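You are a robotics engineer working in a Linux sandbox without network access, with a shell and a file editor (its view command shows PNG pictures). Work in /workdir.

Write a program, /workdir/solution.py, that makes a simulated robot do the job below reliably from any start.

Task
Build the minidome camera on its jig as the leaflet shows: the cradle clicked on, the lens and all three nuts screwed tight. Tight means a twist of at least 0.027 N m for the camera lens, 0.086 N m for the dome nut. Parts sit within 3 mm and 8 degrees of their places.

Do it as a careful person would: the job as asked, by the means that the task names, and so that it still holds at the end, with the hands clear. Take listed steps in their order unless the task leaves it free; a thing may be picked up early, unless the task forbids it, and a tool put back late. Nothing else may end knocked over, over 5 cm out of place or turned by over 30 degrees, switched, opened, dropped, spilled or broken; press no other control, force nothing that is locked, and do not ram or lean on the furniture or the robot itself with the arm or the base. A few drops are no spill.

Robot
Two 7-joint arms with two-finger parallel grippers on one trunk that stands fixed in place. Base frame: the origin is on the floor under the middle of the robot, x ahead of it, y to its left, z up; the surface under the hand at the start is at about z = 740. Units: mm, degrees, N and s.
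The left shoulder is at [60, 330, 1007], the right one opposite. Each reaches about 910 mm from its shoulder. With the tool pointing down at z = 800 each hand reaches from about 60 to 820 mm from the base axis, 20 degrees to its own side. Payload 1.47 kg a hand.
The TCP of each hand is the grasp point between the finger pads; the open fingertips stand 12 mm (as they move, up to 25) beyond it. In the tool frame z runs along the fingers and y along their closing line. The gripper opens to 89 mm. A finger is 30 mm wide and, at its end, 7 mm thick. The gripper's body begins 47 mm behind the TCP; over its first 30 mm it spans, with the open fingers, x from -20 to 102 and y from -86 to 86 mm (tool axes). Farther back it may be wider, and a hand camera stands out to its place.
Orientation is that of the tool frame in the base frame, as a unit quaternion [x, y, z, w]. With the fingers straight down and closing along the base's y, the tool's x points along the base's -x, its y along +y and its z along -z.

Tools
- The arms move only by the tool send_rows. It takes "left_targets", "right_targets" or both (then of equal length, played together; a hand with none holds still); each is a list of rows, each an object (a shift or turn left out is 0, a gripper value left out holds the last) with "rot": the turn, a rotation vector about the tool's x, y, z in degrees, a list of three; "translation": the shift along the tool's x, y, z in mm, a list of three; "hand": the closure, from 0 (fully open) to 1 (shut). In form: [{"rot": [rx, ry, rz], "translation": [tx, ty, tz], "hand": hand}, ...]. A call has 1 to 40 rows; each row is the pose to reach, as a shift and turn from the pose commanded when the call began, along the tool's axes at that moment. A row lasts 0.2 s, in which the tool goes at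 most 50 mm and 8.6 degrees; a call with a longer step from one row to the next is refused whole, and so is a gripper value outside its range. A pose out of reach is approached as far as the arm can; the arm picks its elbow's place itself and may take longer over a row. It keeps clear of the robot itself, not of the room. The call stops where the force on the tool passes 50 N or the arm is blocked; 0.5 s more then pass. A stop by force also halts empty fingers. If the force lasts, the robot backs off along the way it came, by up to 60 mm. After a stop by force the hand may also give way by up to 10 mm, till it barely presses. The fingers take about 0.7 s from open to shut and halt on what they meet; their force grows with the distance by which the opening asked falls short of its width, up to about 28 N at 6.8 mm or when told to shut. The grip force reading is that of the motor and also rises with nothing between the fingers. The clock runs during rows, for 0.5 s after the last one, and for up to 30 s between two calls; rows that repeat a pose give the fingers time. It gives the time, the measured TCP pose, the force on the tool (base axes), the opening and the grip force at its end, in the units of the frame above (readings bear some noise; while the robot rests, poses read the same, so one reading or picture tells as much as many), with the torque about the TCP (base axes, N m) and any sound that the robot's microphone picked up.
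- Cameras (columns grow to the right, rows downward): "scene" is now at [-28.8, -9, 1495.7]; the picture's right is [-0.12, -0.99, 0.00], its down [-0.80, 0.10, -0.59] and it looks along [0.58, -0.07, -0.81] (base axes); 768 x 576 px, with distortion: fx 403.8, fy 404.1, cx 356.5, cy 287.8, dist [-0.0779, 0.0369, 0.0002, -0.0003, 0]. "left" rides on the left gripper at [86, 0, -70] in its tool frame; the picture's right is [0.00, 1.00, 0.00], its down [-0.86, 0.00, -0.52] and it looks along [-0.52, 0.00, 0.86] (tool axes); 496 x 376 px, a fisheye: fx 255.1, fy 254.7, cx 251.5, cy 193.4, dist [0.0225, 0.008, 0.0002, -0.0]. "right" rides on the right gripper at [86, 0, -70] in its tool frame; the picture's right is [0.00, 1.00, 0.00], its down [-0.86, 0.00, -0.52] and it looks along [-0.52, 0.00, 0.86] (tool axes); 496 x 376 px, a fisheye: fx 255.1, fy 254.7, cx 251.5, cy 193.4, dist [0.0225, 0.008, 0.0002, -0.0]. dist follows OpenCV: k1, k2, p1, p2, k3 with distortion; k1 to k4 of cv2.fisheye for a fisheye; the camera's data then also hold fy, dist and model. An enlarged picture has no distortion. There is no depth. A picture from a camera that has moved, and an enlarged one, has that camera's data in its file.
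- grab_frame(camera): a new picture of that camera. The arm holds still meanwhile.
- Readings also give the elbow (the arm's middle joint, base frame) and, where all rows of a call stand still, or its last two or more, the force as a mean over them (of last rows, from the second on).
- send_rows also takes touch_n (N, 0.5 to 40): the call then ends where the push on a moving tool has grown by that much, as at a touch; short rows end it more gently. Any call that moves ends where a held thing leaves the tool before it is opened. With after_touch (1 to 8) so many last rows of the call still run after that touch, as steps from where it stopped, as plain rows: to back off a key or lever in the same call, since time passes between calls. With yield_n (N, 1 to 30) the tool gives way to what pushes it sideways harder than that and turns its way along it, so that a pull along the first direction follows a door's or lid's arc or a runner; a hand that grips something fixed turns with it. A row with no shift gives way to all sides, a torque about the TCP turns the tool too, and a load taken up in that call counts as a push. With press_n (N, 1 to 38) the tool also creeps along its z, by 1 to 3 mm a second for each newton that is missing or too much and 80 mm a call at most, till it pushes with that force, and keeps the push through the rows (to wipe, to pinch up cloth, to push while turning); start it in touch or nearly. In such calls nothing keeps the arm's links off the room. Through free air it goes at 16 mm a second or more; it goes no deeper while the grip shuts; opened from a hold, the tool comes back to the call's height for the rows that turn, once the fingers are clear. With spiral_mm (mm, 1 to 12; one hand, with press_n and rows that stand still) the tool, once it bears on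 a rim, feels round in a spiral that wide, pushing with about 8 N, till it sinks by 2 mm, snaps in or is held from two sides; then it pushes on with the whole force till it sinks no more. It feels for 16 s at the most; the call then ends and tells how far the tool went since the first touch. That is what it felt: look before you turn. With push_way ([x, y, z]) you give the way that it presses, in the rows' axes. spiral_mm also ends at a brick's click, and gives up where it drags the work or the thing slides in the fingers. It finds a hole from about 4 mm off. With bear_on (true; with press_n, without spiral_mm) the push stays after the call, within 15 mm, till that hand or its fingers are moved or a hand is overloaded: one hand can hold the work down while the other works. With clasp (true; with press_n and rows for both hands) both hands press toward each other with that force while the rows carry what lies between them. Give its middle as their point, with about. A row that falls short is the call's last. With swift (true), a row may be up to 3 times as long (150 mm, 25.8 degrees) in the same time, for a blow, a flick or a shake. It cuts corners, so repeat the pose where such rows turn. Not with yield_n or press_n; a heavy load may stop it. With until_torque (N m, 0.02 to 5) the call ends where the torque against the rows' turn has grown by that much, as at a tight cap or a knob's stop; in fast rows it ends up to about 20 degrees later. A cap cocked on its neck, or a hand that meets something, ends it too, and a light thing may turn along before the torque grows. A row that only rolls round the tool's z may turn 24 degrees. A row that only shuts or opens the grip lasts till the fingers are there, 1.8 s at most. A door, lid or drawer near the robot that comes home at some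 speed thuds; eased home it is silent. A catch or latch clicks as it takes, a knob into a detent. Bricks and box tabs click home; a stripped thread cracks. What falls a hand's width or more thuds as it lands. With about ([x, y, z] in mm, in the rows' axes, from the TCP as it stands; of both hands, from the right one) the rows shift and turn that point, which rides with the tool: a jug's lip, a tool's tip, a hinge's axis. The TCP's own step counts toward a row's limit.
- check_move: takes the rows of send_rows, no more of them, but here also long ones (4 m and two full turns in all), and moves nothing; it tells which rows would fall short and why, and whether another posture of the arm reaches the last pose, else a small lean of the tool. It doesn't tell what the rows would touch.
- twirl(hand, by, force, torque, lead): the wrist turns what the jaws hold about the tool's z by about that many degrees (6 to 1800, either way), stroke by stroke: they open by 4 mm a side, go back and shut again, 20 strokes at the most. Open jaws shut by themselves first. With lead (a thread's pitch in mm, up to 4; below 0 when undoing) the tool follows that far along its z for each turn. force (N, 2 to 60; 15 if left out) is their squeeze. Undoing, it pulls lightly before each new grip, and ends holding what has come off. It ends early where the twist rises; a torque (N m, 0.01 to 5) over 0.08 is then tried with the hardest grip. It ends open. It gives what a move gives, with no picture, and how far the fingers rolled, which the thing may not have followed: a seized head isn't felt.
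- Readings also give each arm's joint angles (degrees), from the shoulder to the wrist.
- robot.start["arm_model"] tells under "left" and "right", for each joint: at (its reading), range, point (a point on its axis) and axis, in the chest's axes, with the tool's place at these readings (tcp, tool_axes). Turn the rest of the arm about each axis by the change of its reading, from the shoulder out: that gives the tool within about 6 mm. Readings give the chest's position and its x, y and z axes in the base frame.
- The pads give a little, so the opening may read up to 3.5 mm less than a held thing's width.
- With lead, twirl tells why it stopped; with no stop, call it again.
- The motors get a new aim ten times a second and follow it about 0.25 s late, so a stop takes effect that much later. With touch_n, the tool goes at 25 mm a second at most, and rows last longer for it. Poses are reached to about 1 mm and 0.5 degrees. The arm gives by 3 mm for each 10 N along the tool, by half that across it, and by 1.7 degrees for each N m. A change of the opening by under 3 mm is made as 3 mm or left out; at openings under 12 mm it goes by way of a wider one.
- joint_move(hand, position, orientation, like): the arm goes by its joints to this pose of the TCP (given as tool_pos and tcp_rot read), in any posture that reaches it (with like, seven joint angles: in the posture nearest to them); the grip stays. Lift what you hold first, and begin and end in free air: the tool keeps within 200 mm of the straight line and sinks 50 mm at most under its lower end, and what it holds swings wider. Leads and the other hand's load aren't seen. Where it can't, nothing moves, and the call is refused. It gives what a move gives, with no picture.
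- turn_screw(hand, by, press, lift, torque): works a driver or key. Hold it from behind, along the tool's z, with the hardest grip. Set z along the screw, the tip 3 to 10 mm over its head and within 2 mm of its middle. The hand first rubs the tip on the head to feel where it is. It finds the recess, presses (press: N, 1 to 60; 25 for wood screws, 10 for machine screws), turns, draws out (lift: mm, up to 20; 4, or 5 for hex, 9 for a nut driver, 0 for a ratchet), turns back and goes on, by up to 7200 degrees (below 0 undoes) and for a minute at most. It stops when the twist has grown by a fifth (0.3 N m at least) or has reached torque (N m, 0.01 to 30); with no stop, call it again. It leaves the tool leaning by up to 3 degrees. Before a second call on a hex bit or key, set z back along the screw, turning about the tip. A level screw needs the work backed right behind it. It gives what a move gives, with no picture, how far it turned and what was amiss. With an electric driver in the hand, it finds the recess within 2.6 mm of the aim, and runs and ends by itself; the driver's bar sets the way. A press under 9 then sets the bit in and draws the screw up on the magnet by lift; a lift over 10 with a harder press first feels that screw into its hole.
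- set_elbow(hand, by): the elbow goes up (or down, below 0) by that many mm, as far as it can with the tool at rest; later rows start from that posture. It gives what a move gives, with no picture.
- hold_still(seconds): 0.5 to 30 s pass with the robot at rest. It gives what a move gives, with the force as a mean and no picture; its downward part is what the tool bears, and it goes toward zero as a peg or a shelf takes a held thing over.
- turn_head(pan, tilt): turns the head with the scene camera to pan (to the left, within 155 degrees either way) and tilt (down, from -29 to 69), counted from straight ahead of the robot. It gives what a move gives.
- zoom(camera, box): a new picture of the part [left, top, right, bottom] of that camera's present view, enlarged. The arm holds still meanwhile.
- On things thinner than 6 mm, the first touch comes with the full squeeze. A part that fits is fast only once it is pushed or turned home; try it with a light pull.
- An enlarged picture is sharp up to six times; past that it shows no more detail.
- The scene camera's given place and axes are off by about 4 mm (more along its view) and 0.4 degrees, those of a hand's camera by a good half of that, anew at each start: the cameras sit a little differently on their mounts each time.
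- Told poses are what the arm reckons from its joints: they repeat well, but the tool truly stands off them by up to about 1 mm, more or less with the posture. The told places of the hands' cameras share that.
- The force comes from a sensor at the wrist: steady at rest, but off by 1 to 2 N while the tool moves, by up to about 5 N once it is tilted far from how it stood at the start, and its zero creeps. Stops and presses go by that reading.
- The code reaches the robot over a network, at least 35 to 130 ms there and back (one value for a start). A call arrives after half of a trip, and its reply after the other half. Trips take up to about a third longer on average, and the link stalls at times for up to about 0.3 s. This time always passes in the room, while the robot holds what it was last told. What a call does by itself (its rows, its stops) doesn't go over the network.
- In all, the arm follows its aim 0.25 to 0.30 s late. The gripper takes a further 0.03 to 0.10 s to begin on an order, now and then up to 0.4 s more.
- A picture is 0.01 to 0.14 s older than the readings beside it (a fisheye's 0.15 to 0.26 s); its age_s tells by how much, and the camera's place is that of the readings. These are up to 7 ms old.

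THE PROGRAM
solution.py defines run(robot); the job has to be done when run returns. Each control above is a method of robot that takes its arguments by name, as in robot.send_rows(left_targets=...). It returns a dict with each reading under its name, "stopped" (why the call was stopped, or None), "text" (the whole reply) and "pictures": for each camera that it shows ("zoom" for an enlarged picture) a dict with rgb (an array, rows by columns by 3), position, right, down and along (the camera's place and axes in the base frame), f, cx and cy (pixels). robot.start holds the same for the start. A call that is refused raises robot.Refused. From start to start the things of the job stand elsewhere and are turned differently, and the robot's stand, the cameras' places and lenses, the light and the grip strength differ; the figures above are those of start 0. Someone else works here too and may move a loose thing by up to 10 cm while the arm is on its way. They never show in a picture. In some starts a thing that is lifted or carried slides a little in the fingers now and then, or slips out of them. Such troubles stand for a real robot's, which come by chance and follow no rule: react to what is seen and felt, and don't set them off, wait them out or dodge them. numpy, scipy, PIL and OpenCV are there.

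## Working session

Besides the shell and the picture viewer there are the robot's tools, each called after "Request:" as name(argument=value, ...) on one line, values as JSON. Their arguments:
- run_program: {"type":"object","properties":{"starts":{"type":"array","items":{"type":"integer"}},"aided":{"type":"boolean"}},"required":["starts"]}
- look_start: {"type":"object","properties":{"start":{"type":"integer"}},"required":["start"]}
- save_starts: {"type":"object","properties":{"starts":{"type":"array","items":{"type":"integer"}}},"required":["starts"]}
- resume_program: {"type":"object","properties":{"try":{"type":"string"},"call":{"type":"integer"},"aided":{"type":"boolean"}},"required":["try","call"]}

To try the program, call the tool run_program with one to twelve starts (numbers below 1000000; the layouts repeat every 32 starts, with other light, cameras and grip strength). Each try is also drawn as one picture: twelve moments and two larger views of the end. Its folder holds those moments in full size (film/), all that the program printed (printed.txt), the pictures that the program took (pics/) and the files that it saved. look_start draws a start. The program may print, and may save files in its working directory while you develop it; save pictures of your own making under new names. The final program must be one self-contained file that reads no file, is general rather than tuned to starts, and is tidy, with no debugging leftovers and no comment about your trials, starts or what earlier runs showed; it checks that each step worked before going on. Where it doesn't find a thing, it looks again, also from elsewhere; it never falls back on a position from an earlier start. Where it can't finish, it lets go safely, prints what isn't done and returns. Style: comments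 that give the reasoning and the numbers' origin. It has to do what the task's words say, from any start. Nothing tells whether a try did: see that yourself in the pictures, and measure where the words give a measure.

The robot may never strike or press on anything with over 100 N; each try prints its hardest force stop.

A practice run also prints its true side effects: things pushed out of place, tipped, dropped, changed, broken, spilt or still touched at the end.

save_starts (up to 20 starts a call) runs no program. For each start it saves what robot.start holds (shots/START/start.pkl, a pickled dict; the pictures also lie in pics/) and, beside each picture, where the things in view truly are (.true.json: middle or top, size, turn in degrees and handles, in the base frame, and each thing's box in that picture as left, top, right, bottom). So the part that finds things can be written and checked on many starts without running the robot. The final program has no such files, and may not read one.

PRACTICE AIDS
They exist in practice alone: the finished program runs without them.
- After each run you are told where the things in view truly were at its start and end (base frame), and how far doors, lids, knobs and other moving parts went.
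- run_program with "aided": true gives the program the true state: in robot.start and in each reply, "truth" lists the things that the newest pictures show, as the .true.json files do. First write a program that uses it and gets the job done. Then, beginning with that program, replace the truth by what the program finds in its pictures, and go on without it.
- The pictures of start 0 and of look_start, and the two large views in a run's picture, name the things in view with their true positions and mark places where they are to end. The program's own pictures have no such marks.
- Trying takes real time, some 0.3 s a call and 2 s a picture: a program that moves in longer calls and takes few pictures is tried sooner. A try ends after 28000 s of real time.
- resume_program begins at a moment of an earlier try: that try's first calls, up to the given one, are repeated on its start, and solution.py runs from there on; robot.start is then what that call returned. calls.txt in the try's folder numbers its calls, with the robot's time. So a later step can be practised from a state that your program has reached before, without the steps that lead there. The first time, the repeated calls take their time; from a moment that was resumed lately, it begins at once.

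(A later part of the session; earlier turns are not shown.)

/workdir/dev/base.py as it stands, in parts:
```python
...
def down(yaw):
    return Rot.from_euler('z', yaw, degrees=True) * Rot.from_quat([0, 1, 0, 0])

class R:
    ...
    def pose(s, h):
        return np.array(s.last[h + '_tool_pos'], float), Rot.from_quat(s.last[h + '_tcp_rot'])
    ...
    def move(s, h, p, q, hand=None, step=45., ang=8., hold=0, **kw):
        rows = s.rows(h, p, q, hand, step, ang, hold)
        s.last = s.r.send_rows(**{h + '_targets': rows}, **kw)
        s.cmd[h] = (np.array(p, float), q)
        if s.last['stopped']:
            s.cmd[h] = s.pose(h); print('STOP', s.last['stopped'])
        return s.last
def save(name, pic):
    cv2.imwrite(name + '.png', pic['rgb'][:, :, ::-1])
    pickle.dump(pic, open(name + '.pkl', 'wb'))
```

View /workdir/runs/002_start0/film.png

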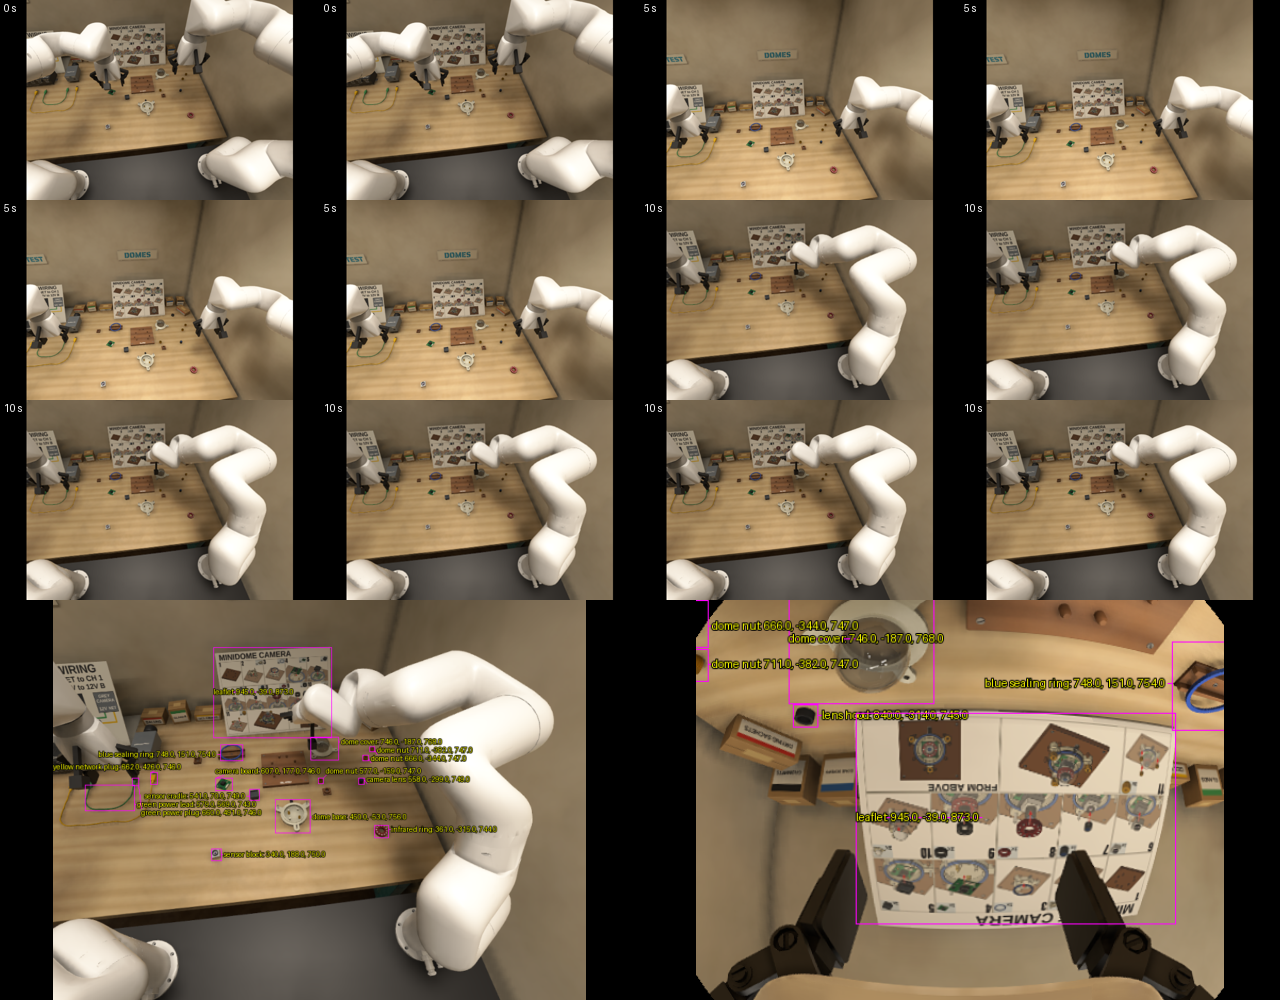

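View /workdir/runs/002_start0/leaf.png

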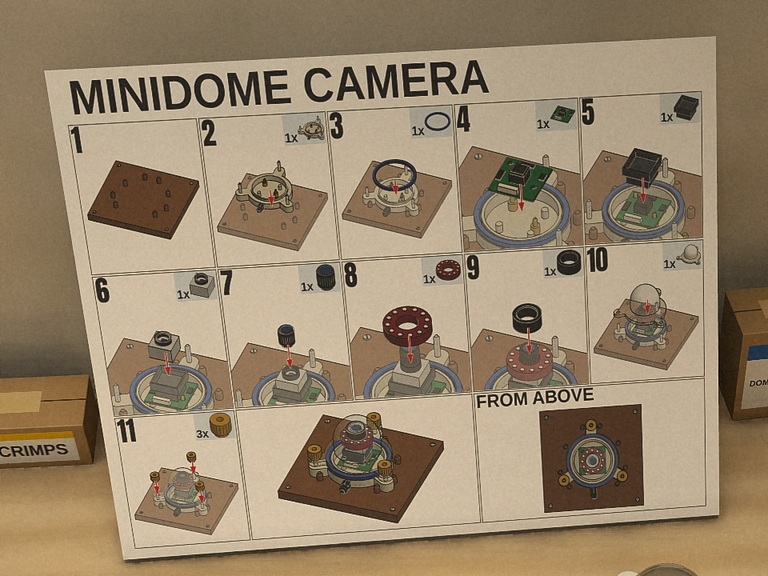

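View /workdir/runs/002_start0/jig.png

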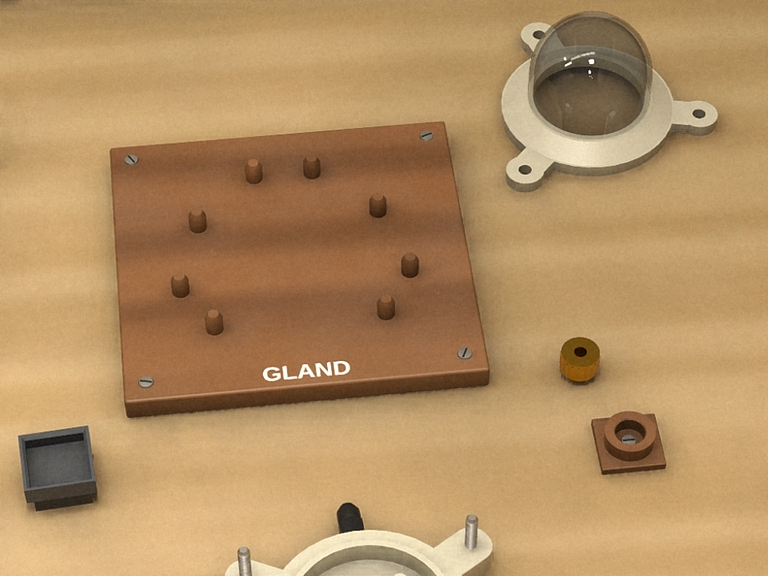

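View /workdir/runs/002_start0/head.png

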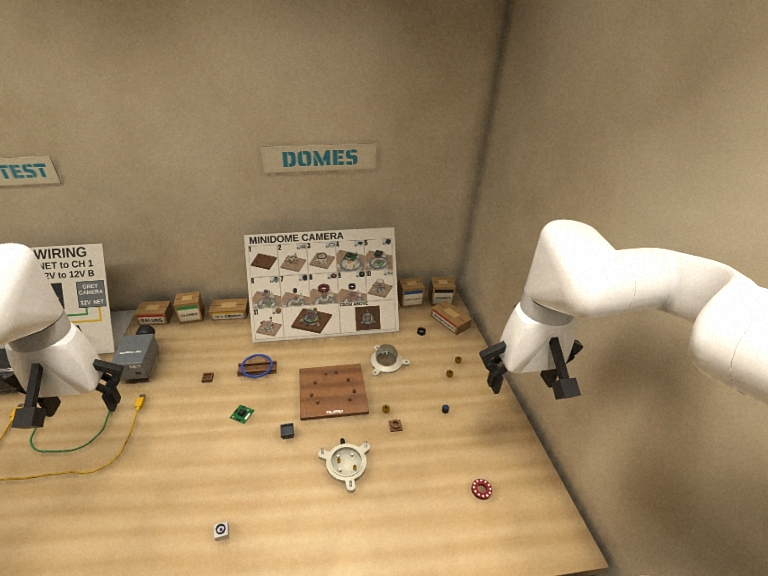

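```bash
cd /workdir; cat >> dev/base.py <<'E'

def project(c, P):
    P = np.atleast_2d(P) - c['position']
    X = np.stack([P @ c['right'], P @ c['down'], P @ c['along']], -1)
    x, y = X[:, 0] / X[:, 2], X[:, 1] / X[:, 2]
    m = c.get('model')
    if m == 'fisheye':
        r = np.hypot(X[:, 0], X[:, 1]) + 1e-12; th = np.arctan2(r, X[:, 2]); k = c['dist']
        td = th * (1 + k[0] * th**2 + k[1] * th**4 + k[2] * th**6 + k[3] * th**8)
        x, y = X[:, 0] / r * td, X[:, 1] / r * td
    elif m == 'radial':
        k1, k2, p1, p2, k3 = c['dist']; r2 = x * x + y * y; g = 1 + k1 * r2 + k2 * r2**2 + k3 * r2**3
        x, y = x * g + 2 * p1 * x * y + p2 * (r2 + 2 * x * x), y * g + p1 * (r2 + 2 * y * y) + 2 * p2 * x * y
    return np.stack([c['cx'] + c['f'] * x, c['cy'] + c.get('fy', c['f']) * y], -1)

def handcam(r, h):
    p, q = r.pose(h)
    c = dict(r.r.start['pictures'][h])
    p0, q0 = np.array(r.r.start[h + '_tool_pos']), Rot.from_quat(r.r.start[h + '_tcp_rot'])
    d = q * q0.inv()
    c['position'] = p + d.apply(c['position'] - p0)
    for k in ('right', 'down', 'along'): c[k] = d.apply(c[k])
    return c

def zoom_at(r, h, P, rad):
    c = handcam(r, h)
    u = project(c, np.array(P, float))[0]
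    w = max(rad / np.linalg.norm(np.array(P) - c['position']) * c['f'], 30)
    b = [int(max(0, u[0] - w)), int(max(0, u[1] - w)), int(min(495, u[0] + w)), int(min(375, u[1] + w))]
    return r.r.zoom(camera=h, box=b)['pictures']['zoom']

def cam_pose(P, dist, yaw, pitch):
    """tool pose such that the camera's axis passes P at dist; pitch: tool tilt about y"""
    q = down(yaw) * Rot.from_euler('y', pitch, degrees=True)
    al = q.apply([-0.517, 0, 0.856])
    cam = np.array(P, float) - al * dist
    return cam - q.apply([86, 0, -70]), q
E
cat dev/base.py - > solution.py <<'E'

def run(robot):
    r = R(robot)
    print(robot.start['truth'])
    o = r.move('left', [450, 380, 1000], down(0))
    # leaflet panels
    q = down(0) * Rot.from_euler('y', -35, degrees=True)
    for j, (y, z) in enumerate([(60, 990), (-40, 990), (-140, 990), (-140, 920), (-40, 920), (60, 920), (60, 860), (-40, 860), (-140, 860)]):
        o = r.move('right', [800, y, z], q)
        for i, dy in enumerate((-35, 35)):
            zz = z - 50
            save('leaf%d_%d' % (j, i), zoom_at(r, 'right', [945 + (zz - 873) * .25, y + dy, zz], 52))
    o = r.move('right', [600, -200, 950], down(0))
    parts = dict(base=(450, -53, 756, 75), ring=(748, 151, 754, 65), board=(607, 177, 746, 35), block=(340, 188, 750, 25), ir=(361, -315, 744, 30), hood=(840, -314, 745, 25),
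                 cover=(746, -187, 768, 75), cradle=(541, 70, 749, 28), lens=(558, -299, 749, 20), nut=(577, -159, 747, 20), jig=(645, -40, 755, 110), stand=(540, -175, 745, 30), stand2=(722, 280, 745, 30))
    for h, names in (('right', ['jig', 'cover', 'hood', 'lens', 'nut', 'stand', 'ir', 'base']), ('left', ['block', 'cradle', 'board', 'ring', 'stand2'])):
        for n in names:
            P = parts[n][:3]
            for k, (pitch, dist) in enumerate(((31, 190), (-15, 200))):
                if n == 'jig': dist += 50
                if n == 'hood' and k == 0: pitch = 0
                if n == 'ir': pitch = (31, 0)[k]
                p, q = cam_pose(P, dist, -25 if h == 'right' and P[1] < -250 else 0, pitch)
                if p[2] < 830: p[2] = 830
                r.move(h, p, q)
                save('%s%d' % (n, k), zoom_at(r, h, P, parts[n][3]))
        if h == 'right': r.move(h, [450, -250, 1000], down(0))
E
```

```text
(no output)
```

Request:
run_program(starts=[0], aided=true)

```text
start 0: the program ran to its end; ended at 82 s after 82 calls; force stops 0; side effects: none; picture: runs/003_start0/film.png
truly, at the start (base frame, mm): dome base middle [450.0, -53.0, 756.0], turned 93.0 degrees; blue sealing ring middle [748.0, 151.0, 754.0], turned -90.0 degrees; camera board middle [607.0, 177.0, 746.0], turned -30.0 degrees; sensor block middle [340.0, 188.0, 750.0], turned 99.0 degrees; infrared ring middle [361.0, -315.0, 744.0], turned -104.0 degrees; lens hood middle [840.0, -314.0, 745.0], turned -23.0 degrees; dome cover middle [746.0, -187.0, 768.0], turned -73.0 degrees; sensor cradle middle [541.0, 70.0, 749.0], turned 94.0 degrees; camera lens middle [558.0, -299.0, 749.0], turned 53.0 degrees; dome nut middle [711.0, -382.0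, 747.0], turned -92.0 degrees; dome nut middle [666.0, -344.0, 747.0], turned -66.0 degrees; dome nut middle [577.0, -159.0, 747.0], turned 57.0 degrees
truly, at the end (base frame, mm): dome base middle [450.0, -53.0, 756.0], turned 93.0 degrees; blue sealing ring middle [748.0, 151.0, 754.0], turned -90.0 degrees; camera board middle [607.0, 177.0, 746.0], turned -30.0 degrees; sensor block middle [340.0, 188.0, 750.0], turned 99.0 degrees; infrared ring middle [361.0, -315.0, 744.0], turned -104.0 degrees; lens hood middle [840.0, -314.0, 745.0], turned -23.0 degrees; dome cover middle [746.0, -187.0, 768.0], turned -73.0 degrees; sensor cradle middle [541.0, 70.0, 749.0], turned 94.0 degrees; camera lens middle [558.0, -299.0, 749.0], turned 53.0 degrees; dome nut middle [711.0, -382.0, 747.0], turned -92.0 degrees; dome nut middle [666.0, -344.0, 747.0], turned -66.0 degrees; dome nut middle [577.0, -159.0, 747.0], turned 57.0 degrees; yellow network plug middle [662.0, 426.0, 746.0], turned -90.0 degrees; green power plug middle [660.0, 491.0, 746.0], turned -90.0 degrees; green power lead middle [579.0, 569.0, 743.0]; green power plug middle [660.0, 646.0, 746.0], turned -90.0 degrees
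[{'name': 'dome base', 'centre': [450.0, -53.0, 756.0], 'size': [112.0, 122.0, 31.0], 'yaw': 93.0, 'tilt': 0, 'foot_top_z': [740.0, 771.0]}, {'name': 'blue sealing ring', 'centre': [748.0, 151.0, 754.0], 'size': [82.0, 82.0, 4.0], 'yaw': -90.0, 'tilt': 0, 'foot_top_z': [752.0, 756.0]}, {'name': 'camera board', 'centre': [607.0, 177.0, 746.0], 'size': [42.0, 42.0, 12.0], 'yaw': -30.0, 'tilt': 0, 'foot_top_z': [740.0, 752.0]}, {'name': 'sensor block', 'centre': [340.0, 188.0, 750.0], 'size': [24.0, 24.0, 20.0], 'yaw': 99.0, 'tilt': 0, 'foot_top_z': [740.0, 760.0]}, {'name': 'infrared ring', 'centre': [361.0, -315.0, 744.0], 'size': [40.0, 40.0, 8.0], 'yaw': -104.0, 'tilt': 0, 'foot_top_z': [740.0, 748.0]}, {'name': 'lens hood', 'centre': [840.0, -314.0, 745.0], 'size': [25.0, 25.0, 11.0], 'yaw': -23.0, 'tilt': 0, 'foot_top_z': [740.0, 751.0]}, {'name': 'dome cover', 'centre': [746.0, -187.0, 768.0], 'size': [111.0, 105.0, 56.0], 'yaw': -73.0, 'tilt': 0, 'foot_top_z': [740.0, 795.0]}, {'name': 'sensor cradle', 'centre': [541.0, 70.0, 749.0], 'size': [30.0, 30.0, 19.0], 'yaw': 94.0, 'tilt': 0, 'foot_top_z': [740.0, 759.0]}, {'name': 'camera lens', 'centre': [558.0, -299.0, 749.0], 'size': [16.0, 16.0, 18.0], 'yaw': 53.0, 'tilt': 0, 'foot_top_z': [740.0, 758.0]}, {'name': 'dome nut', 'centre': [711.0, -382.0, 747.0], 'size': [17.0, 16.0, 14.0], 'yaw': -92.0, 'tilt': 0, 'foot_top_z': [740.0, 754.0]}, {'name': 'dome nut', 'centre': [666.0, -344.0, 747.0], 'size': [17.0, 16.0, 14.0], 'yaw': -66.0, 'tilt': 0, 'foot_top_z': [740.0, 754.0]}, {'name': 'dome nut', 'centre': [577.0, -159.0, 747.0], 'size': [17.0, 16.0, 14.0], 'yaw': 57.0, 'tilt': 0, 'foot_top_z': [740.0, 754.0]}]
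STOP stopped in row 4 (right hand): the arm was blocked (forearm on something outside); the commanded pose is now the measured one
STOP stopped in row 5 (right hand): the arm was blocked (forearm on something outside); the commanded pose is now the measured one
STOP stopped in row 2 (right hand): the arm was blocked; the commanded pose is now the measured one
STOP stopped in row 7 (right hand): the arm was blocked (forearm on something outside); the commanded pose is now the measured one
```

```bash
cd /workdir; cat > dev/mos.py <<'E'
import sys, cv2, numpy as np
# usage: mos.py out cols [rot] files...
out, cols = sys.argv[1], int(sys.argv[2]); fs = sys.argv[3:]
rot = False; size = None
while fs[0] in ('rot',) or fs[0].startswith('s='):
    if fs[0] == 'rot': rot = True
    else: size = int(fs[0][2:])
    fs = fs[1:]
ims = []
for f in fs:
    im = cv2.imread(f)
    if rot: im = im[::-1, ::-1].copy()
    if size: k = size / max(im.shape[:2]); im = cv2.resize(im, None, fx=k, fy=k, interpolation=cv2.INTER_AREA if k < 1 else cv2.INTER_CUBIC)
    cv2.putText(im, f.split('/')[-1][:-4], (3, 14), 0, .5, (0, 255, 255), 1)
    ims.append(im)
H = max(i.shape[0] for i in ims); W = max(i.shape[1] for i in ims)
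M = np.zeros((H * ((len(ims) + cols - 1) // cols), W * cols, 3), np.uint8)
for k, im in enumerate(ims): M[k // cols * H:k // cols * H + im.shape[0], k % cols * W:k % cols * W + im.shape[1]] = im
cv2.imwrite(out, M)
E
cd runs/003_start0; python3 ../../dev/mos.py ../../pics/a.png 3 rot leaf0_1.png leaf0_0.png leaf1_1.png leaf1_0.png leaf2_1.png leaf2_0.png;  python3 ../../dev/mos.py ../../pics/b.png 3 rot leaf5_1.png leaf5_0.png leaf4_1.png leaf4_0.png leaf3_1.png leaf3_0.png; python3 ../../dev/mos.py ../../pics/c.png 3 rot leaf6_1.png leaf6_0.png leaf7_1.png leaf7_0.png leaf8_1.png leaf8_0.png
```

```text
(no output)
```

View /workdir/pics/a.png

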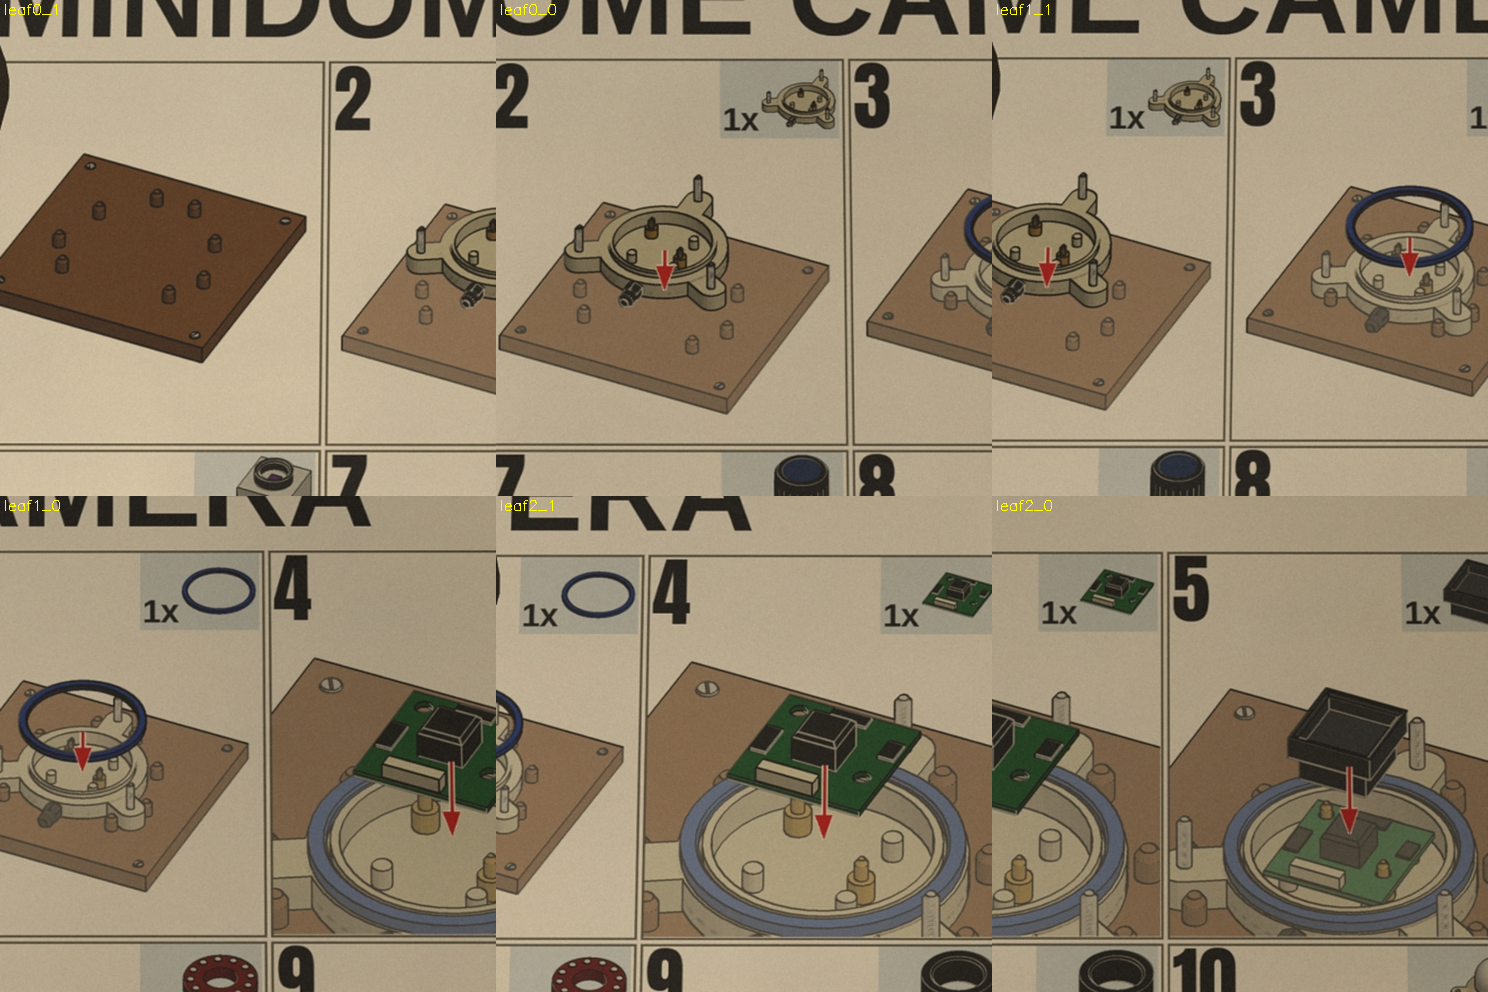

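View /workdir/pics/b.png

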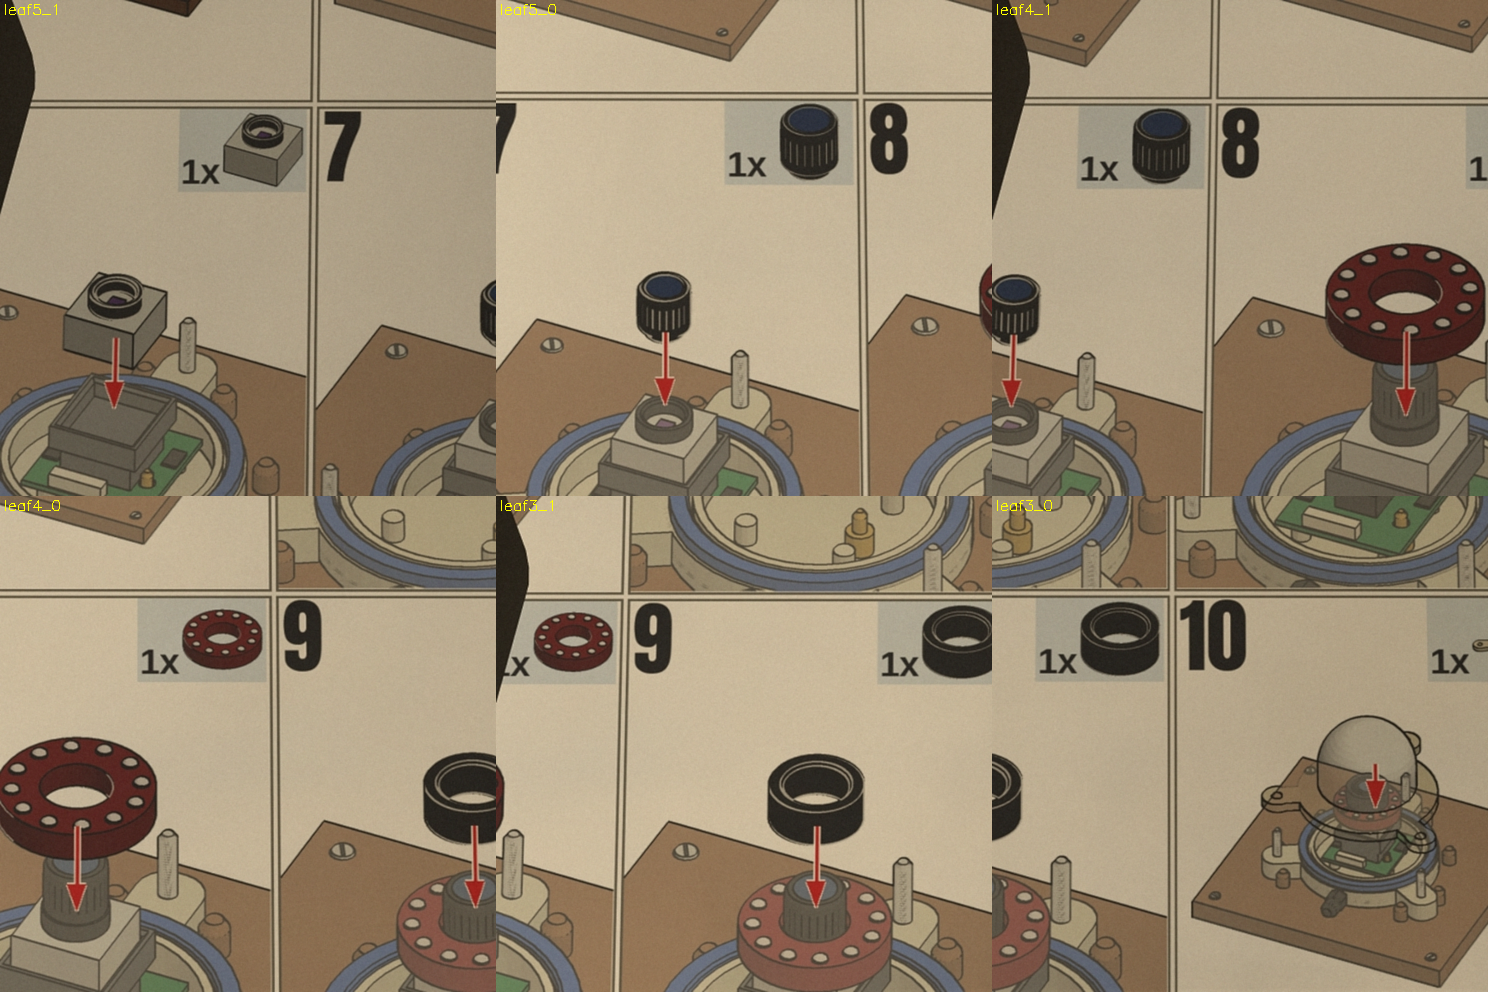

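View /workdir/pics/c.png

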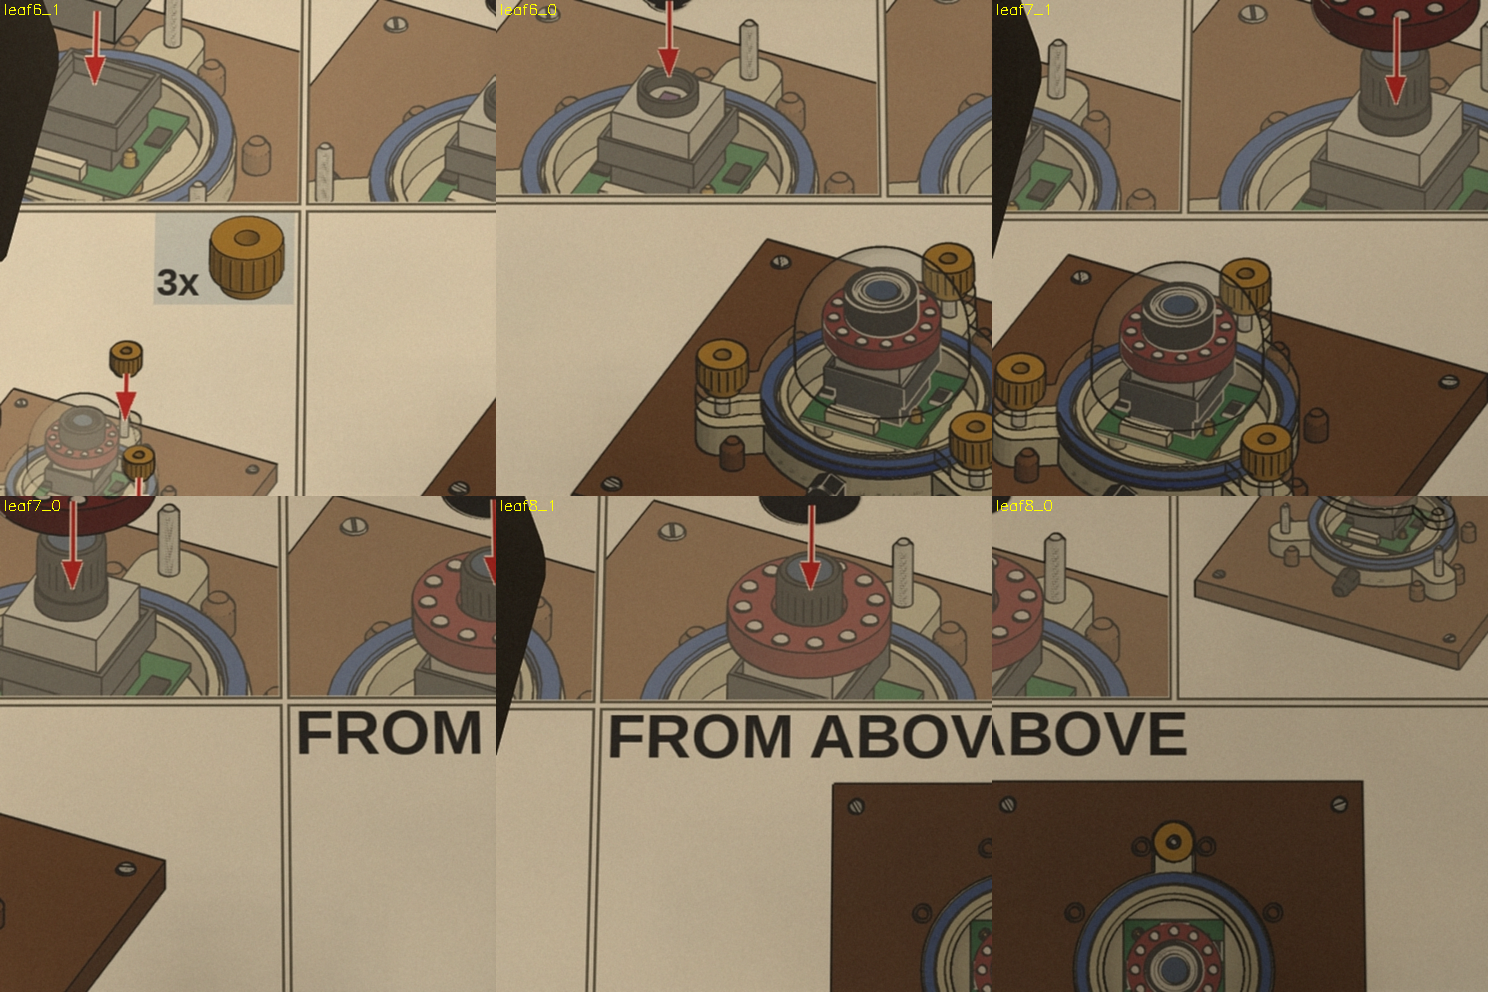

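```bash
cd /workdir/runs/003_start0; python3 ../../dev/mos.py ../../pics/a.png 3 rot base0.png base1.png jig0.png cover0.png cover1.png jig1.png;  python3 ../../dev/mos.py ../../pics/b.png 3 rot board0.png board1.png ring0.png cradle0.png cradle1.png ring1.png; python3 ../../dev/mos.py ../../pics/c.png 4 rot s=380 block0.png block1.png lens0.png lens1.png nut0.png nut1.png ir0.png ir1.png hood0.png hood1.png stand1.png stand21.png
```

```text
(no output)
```

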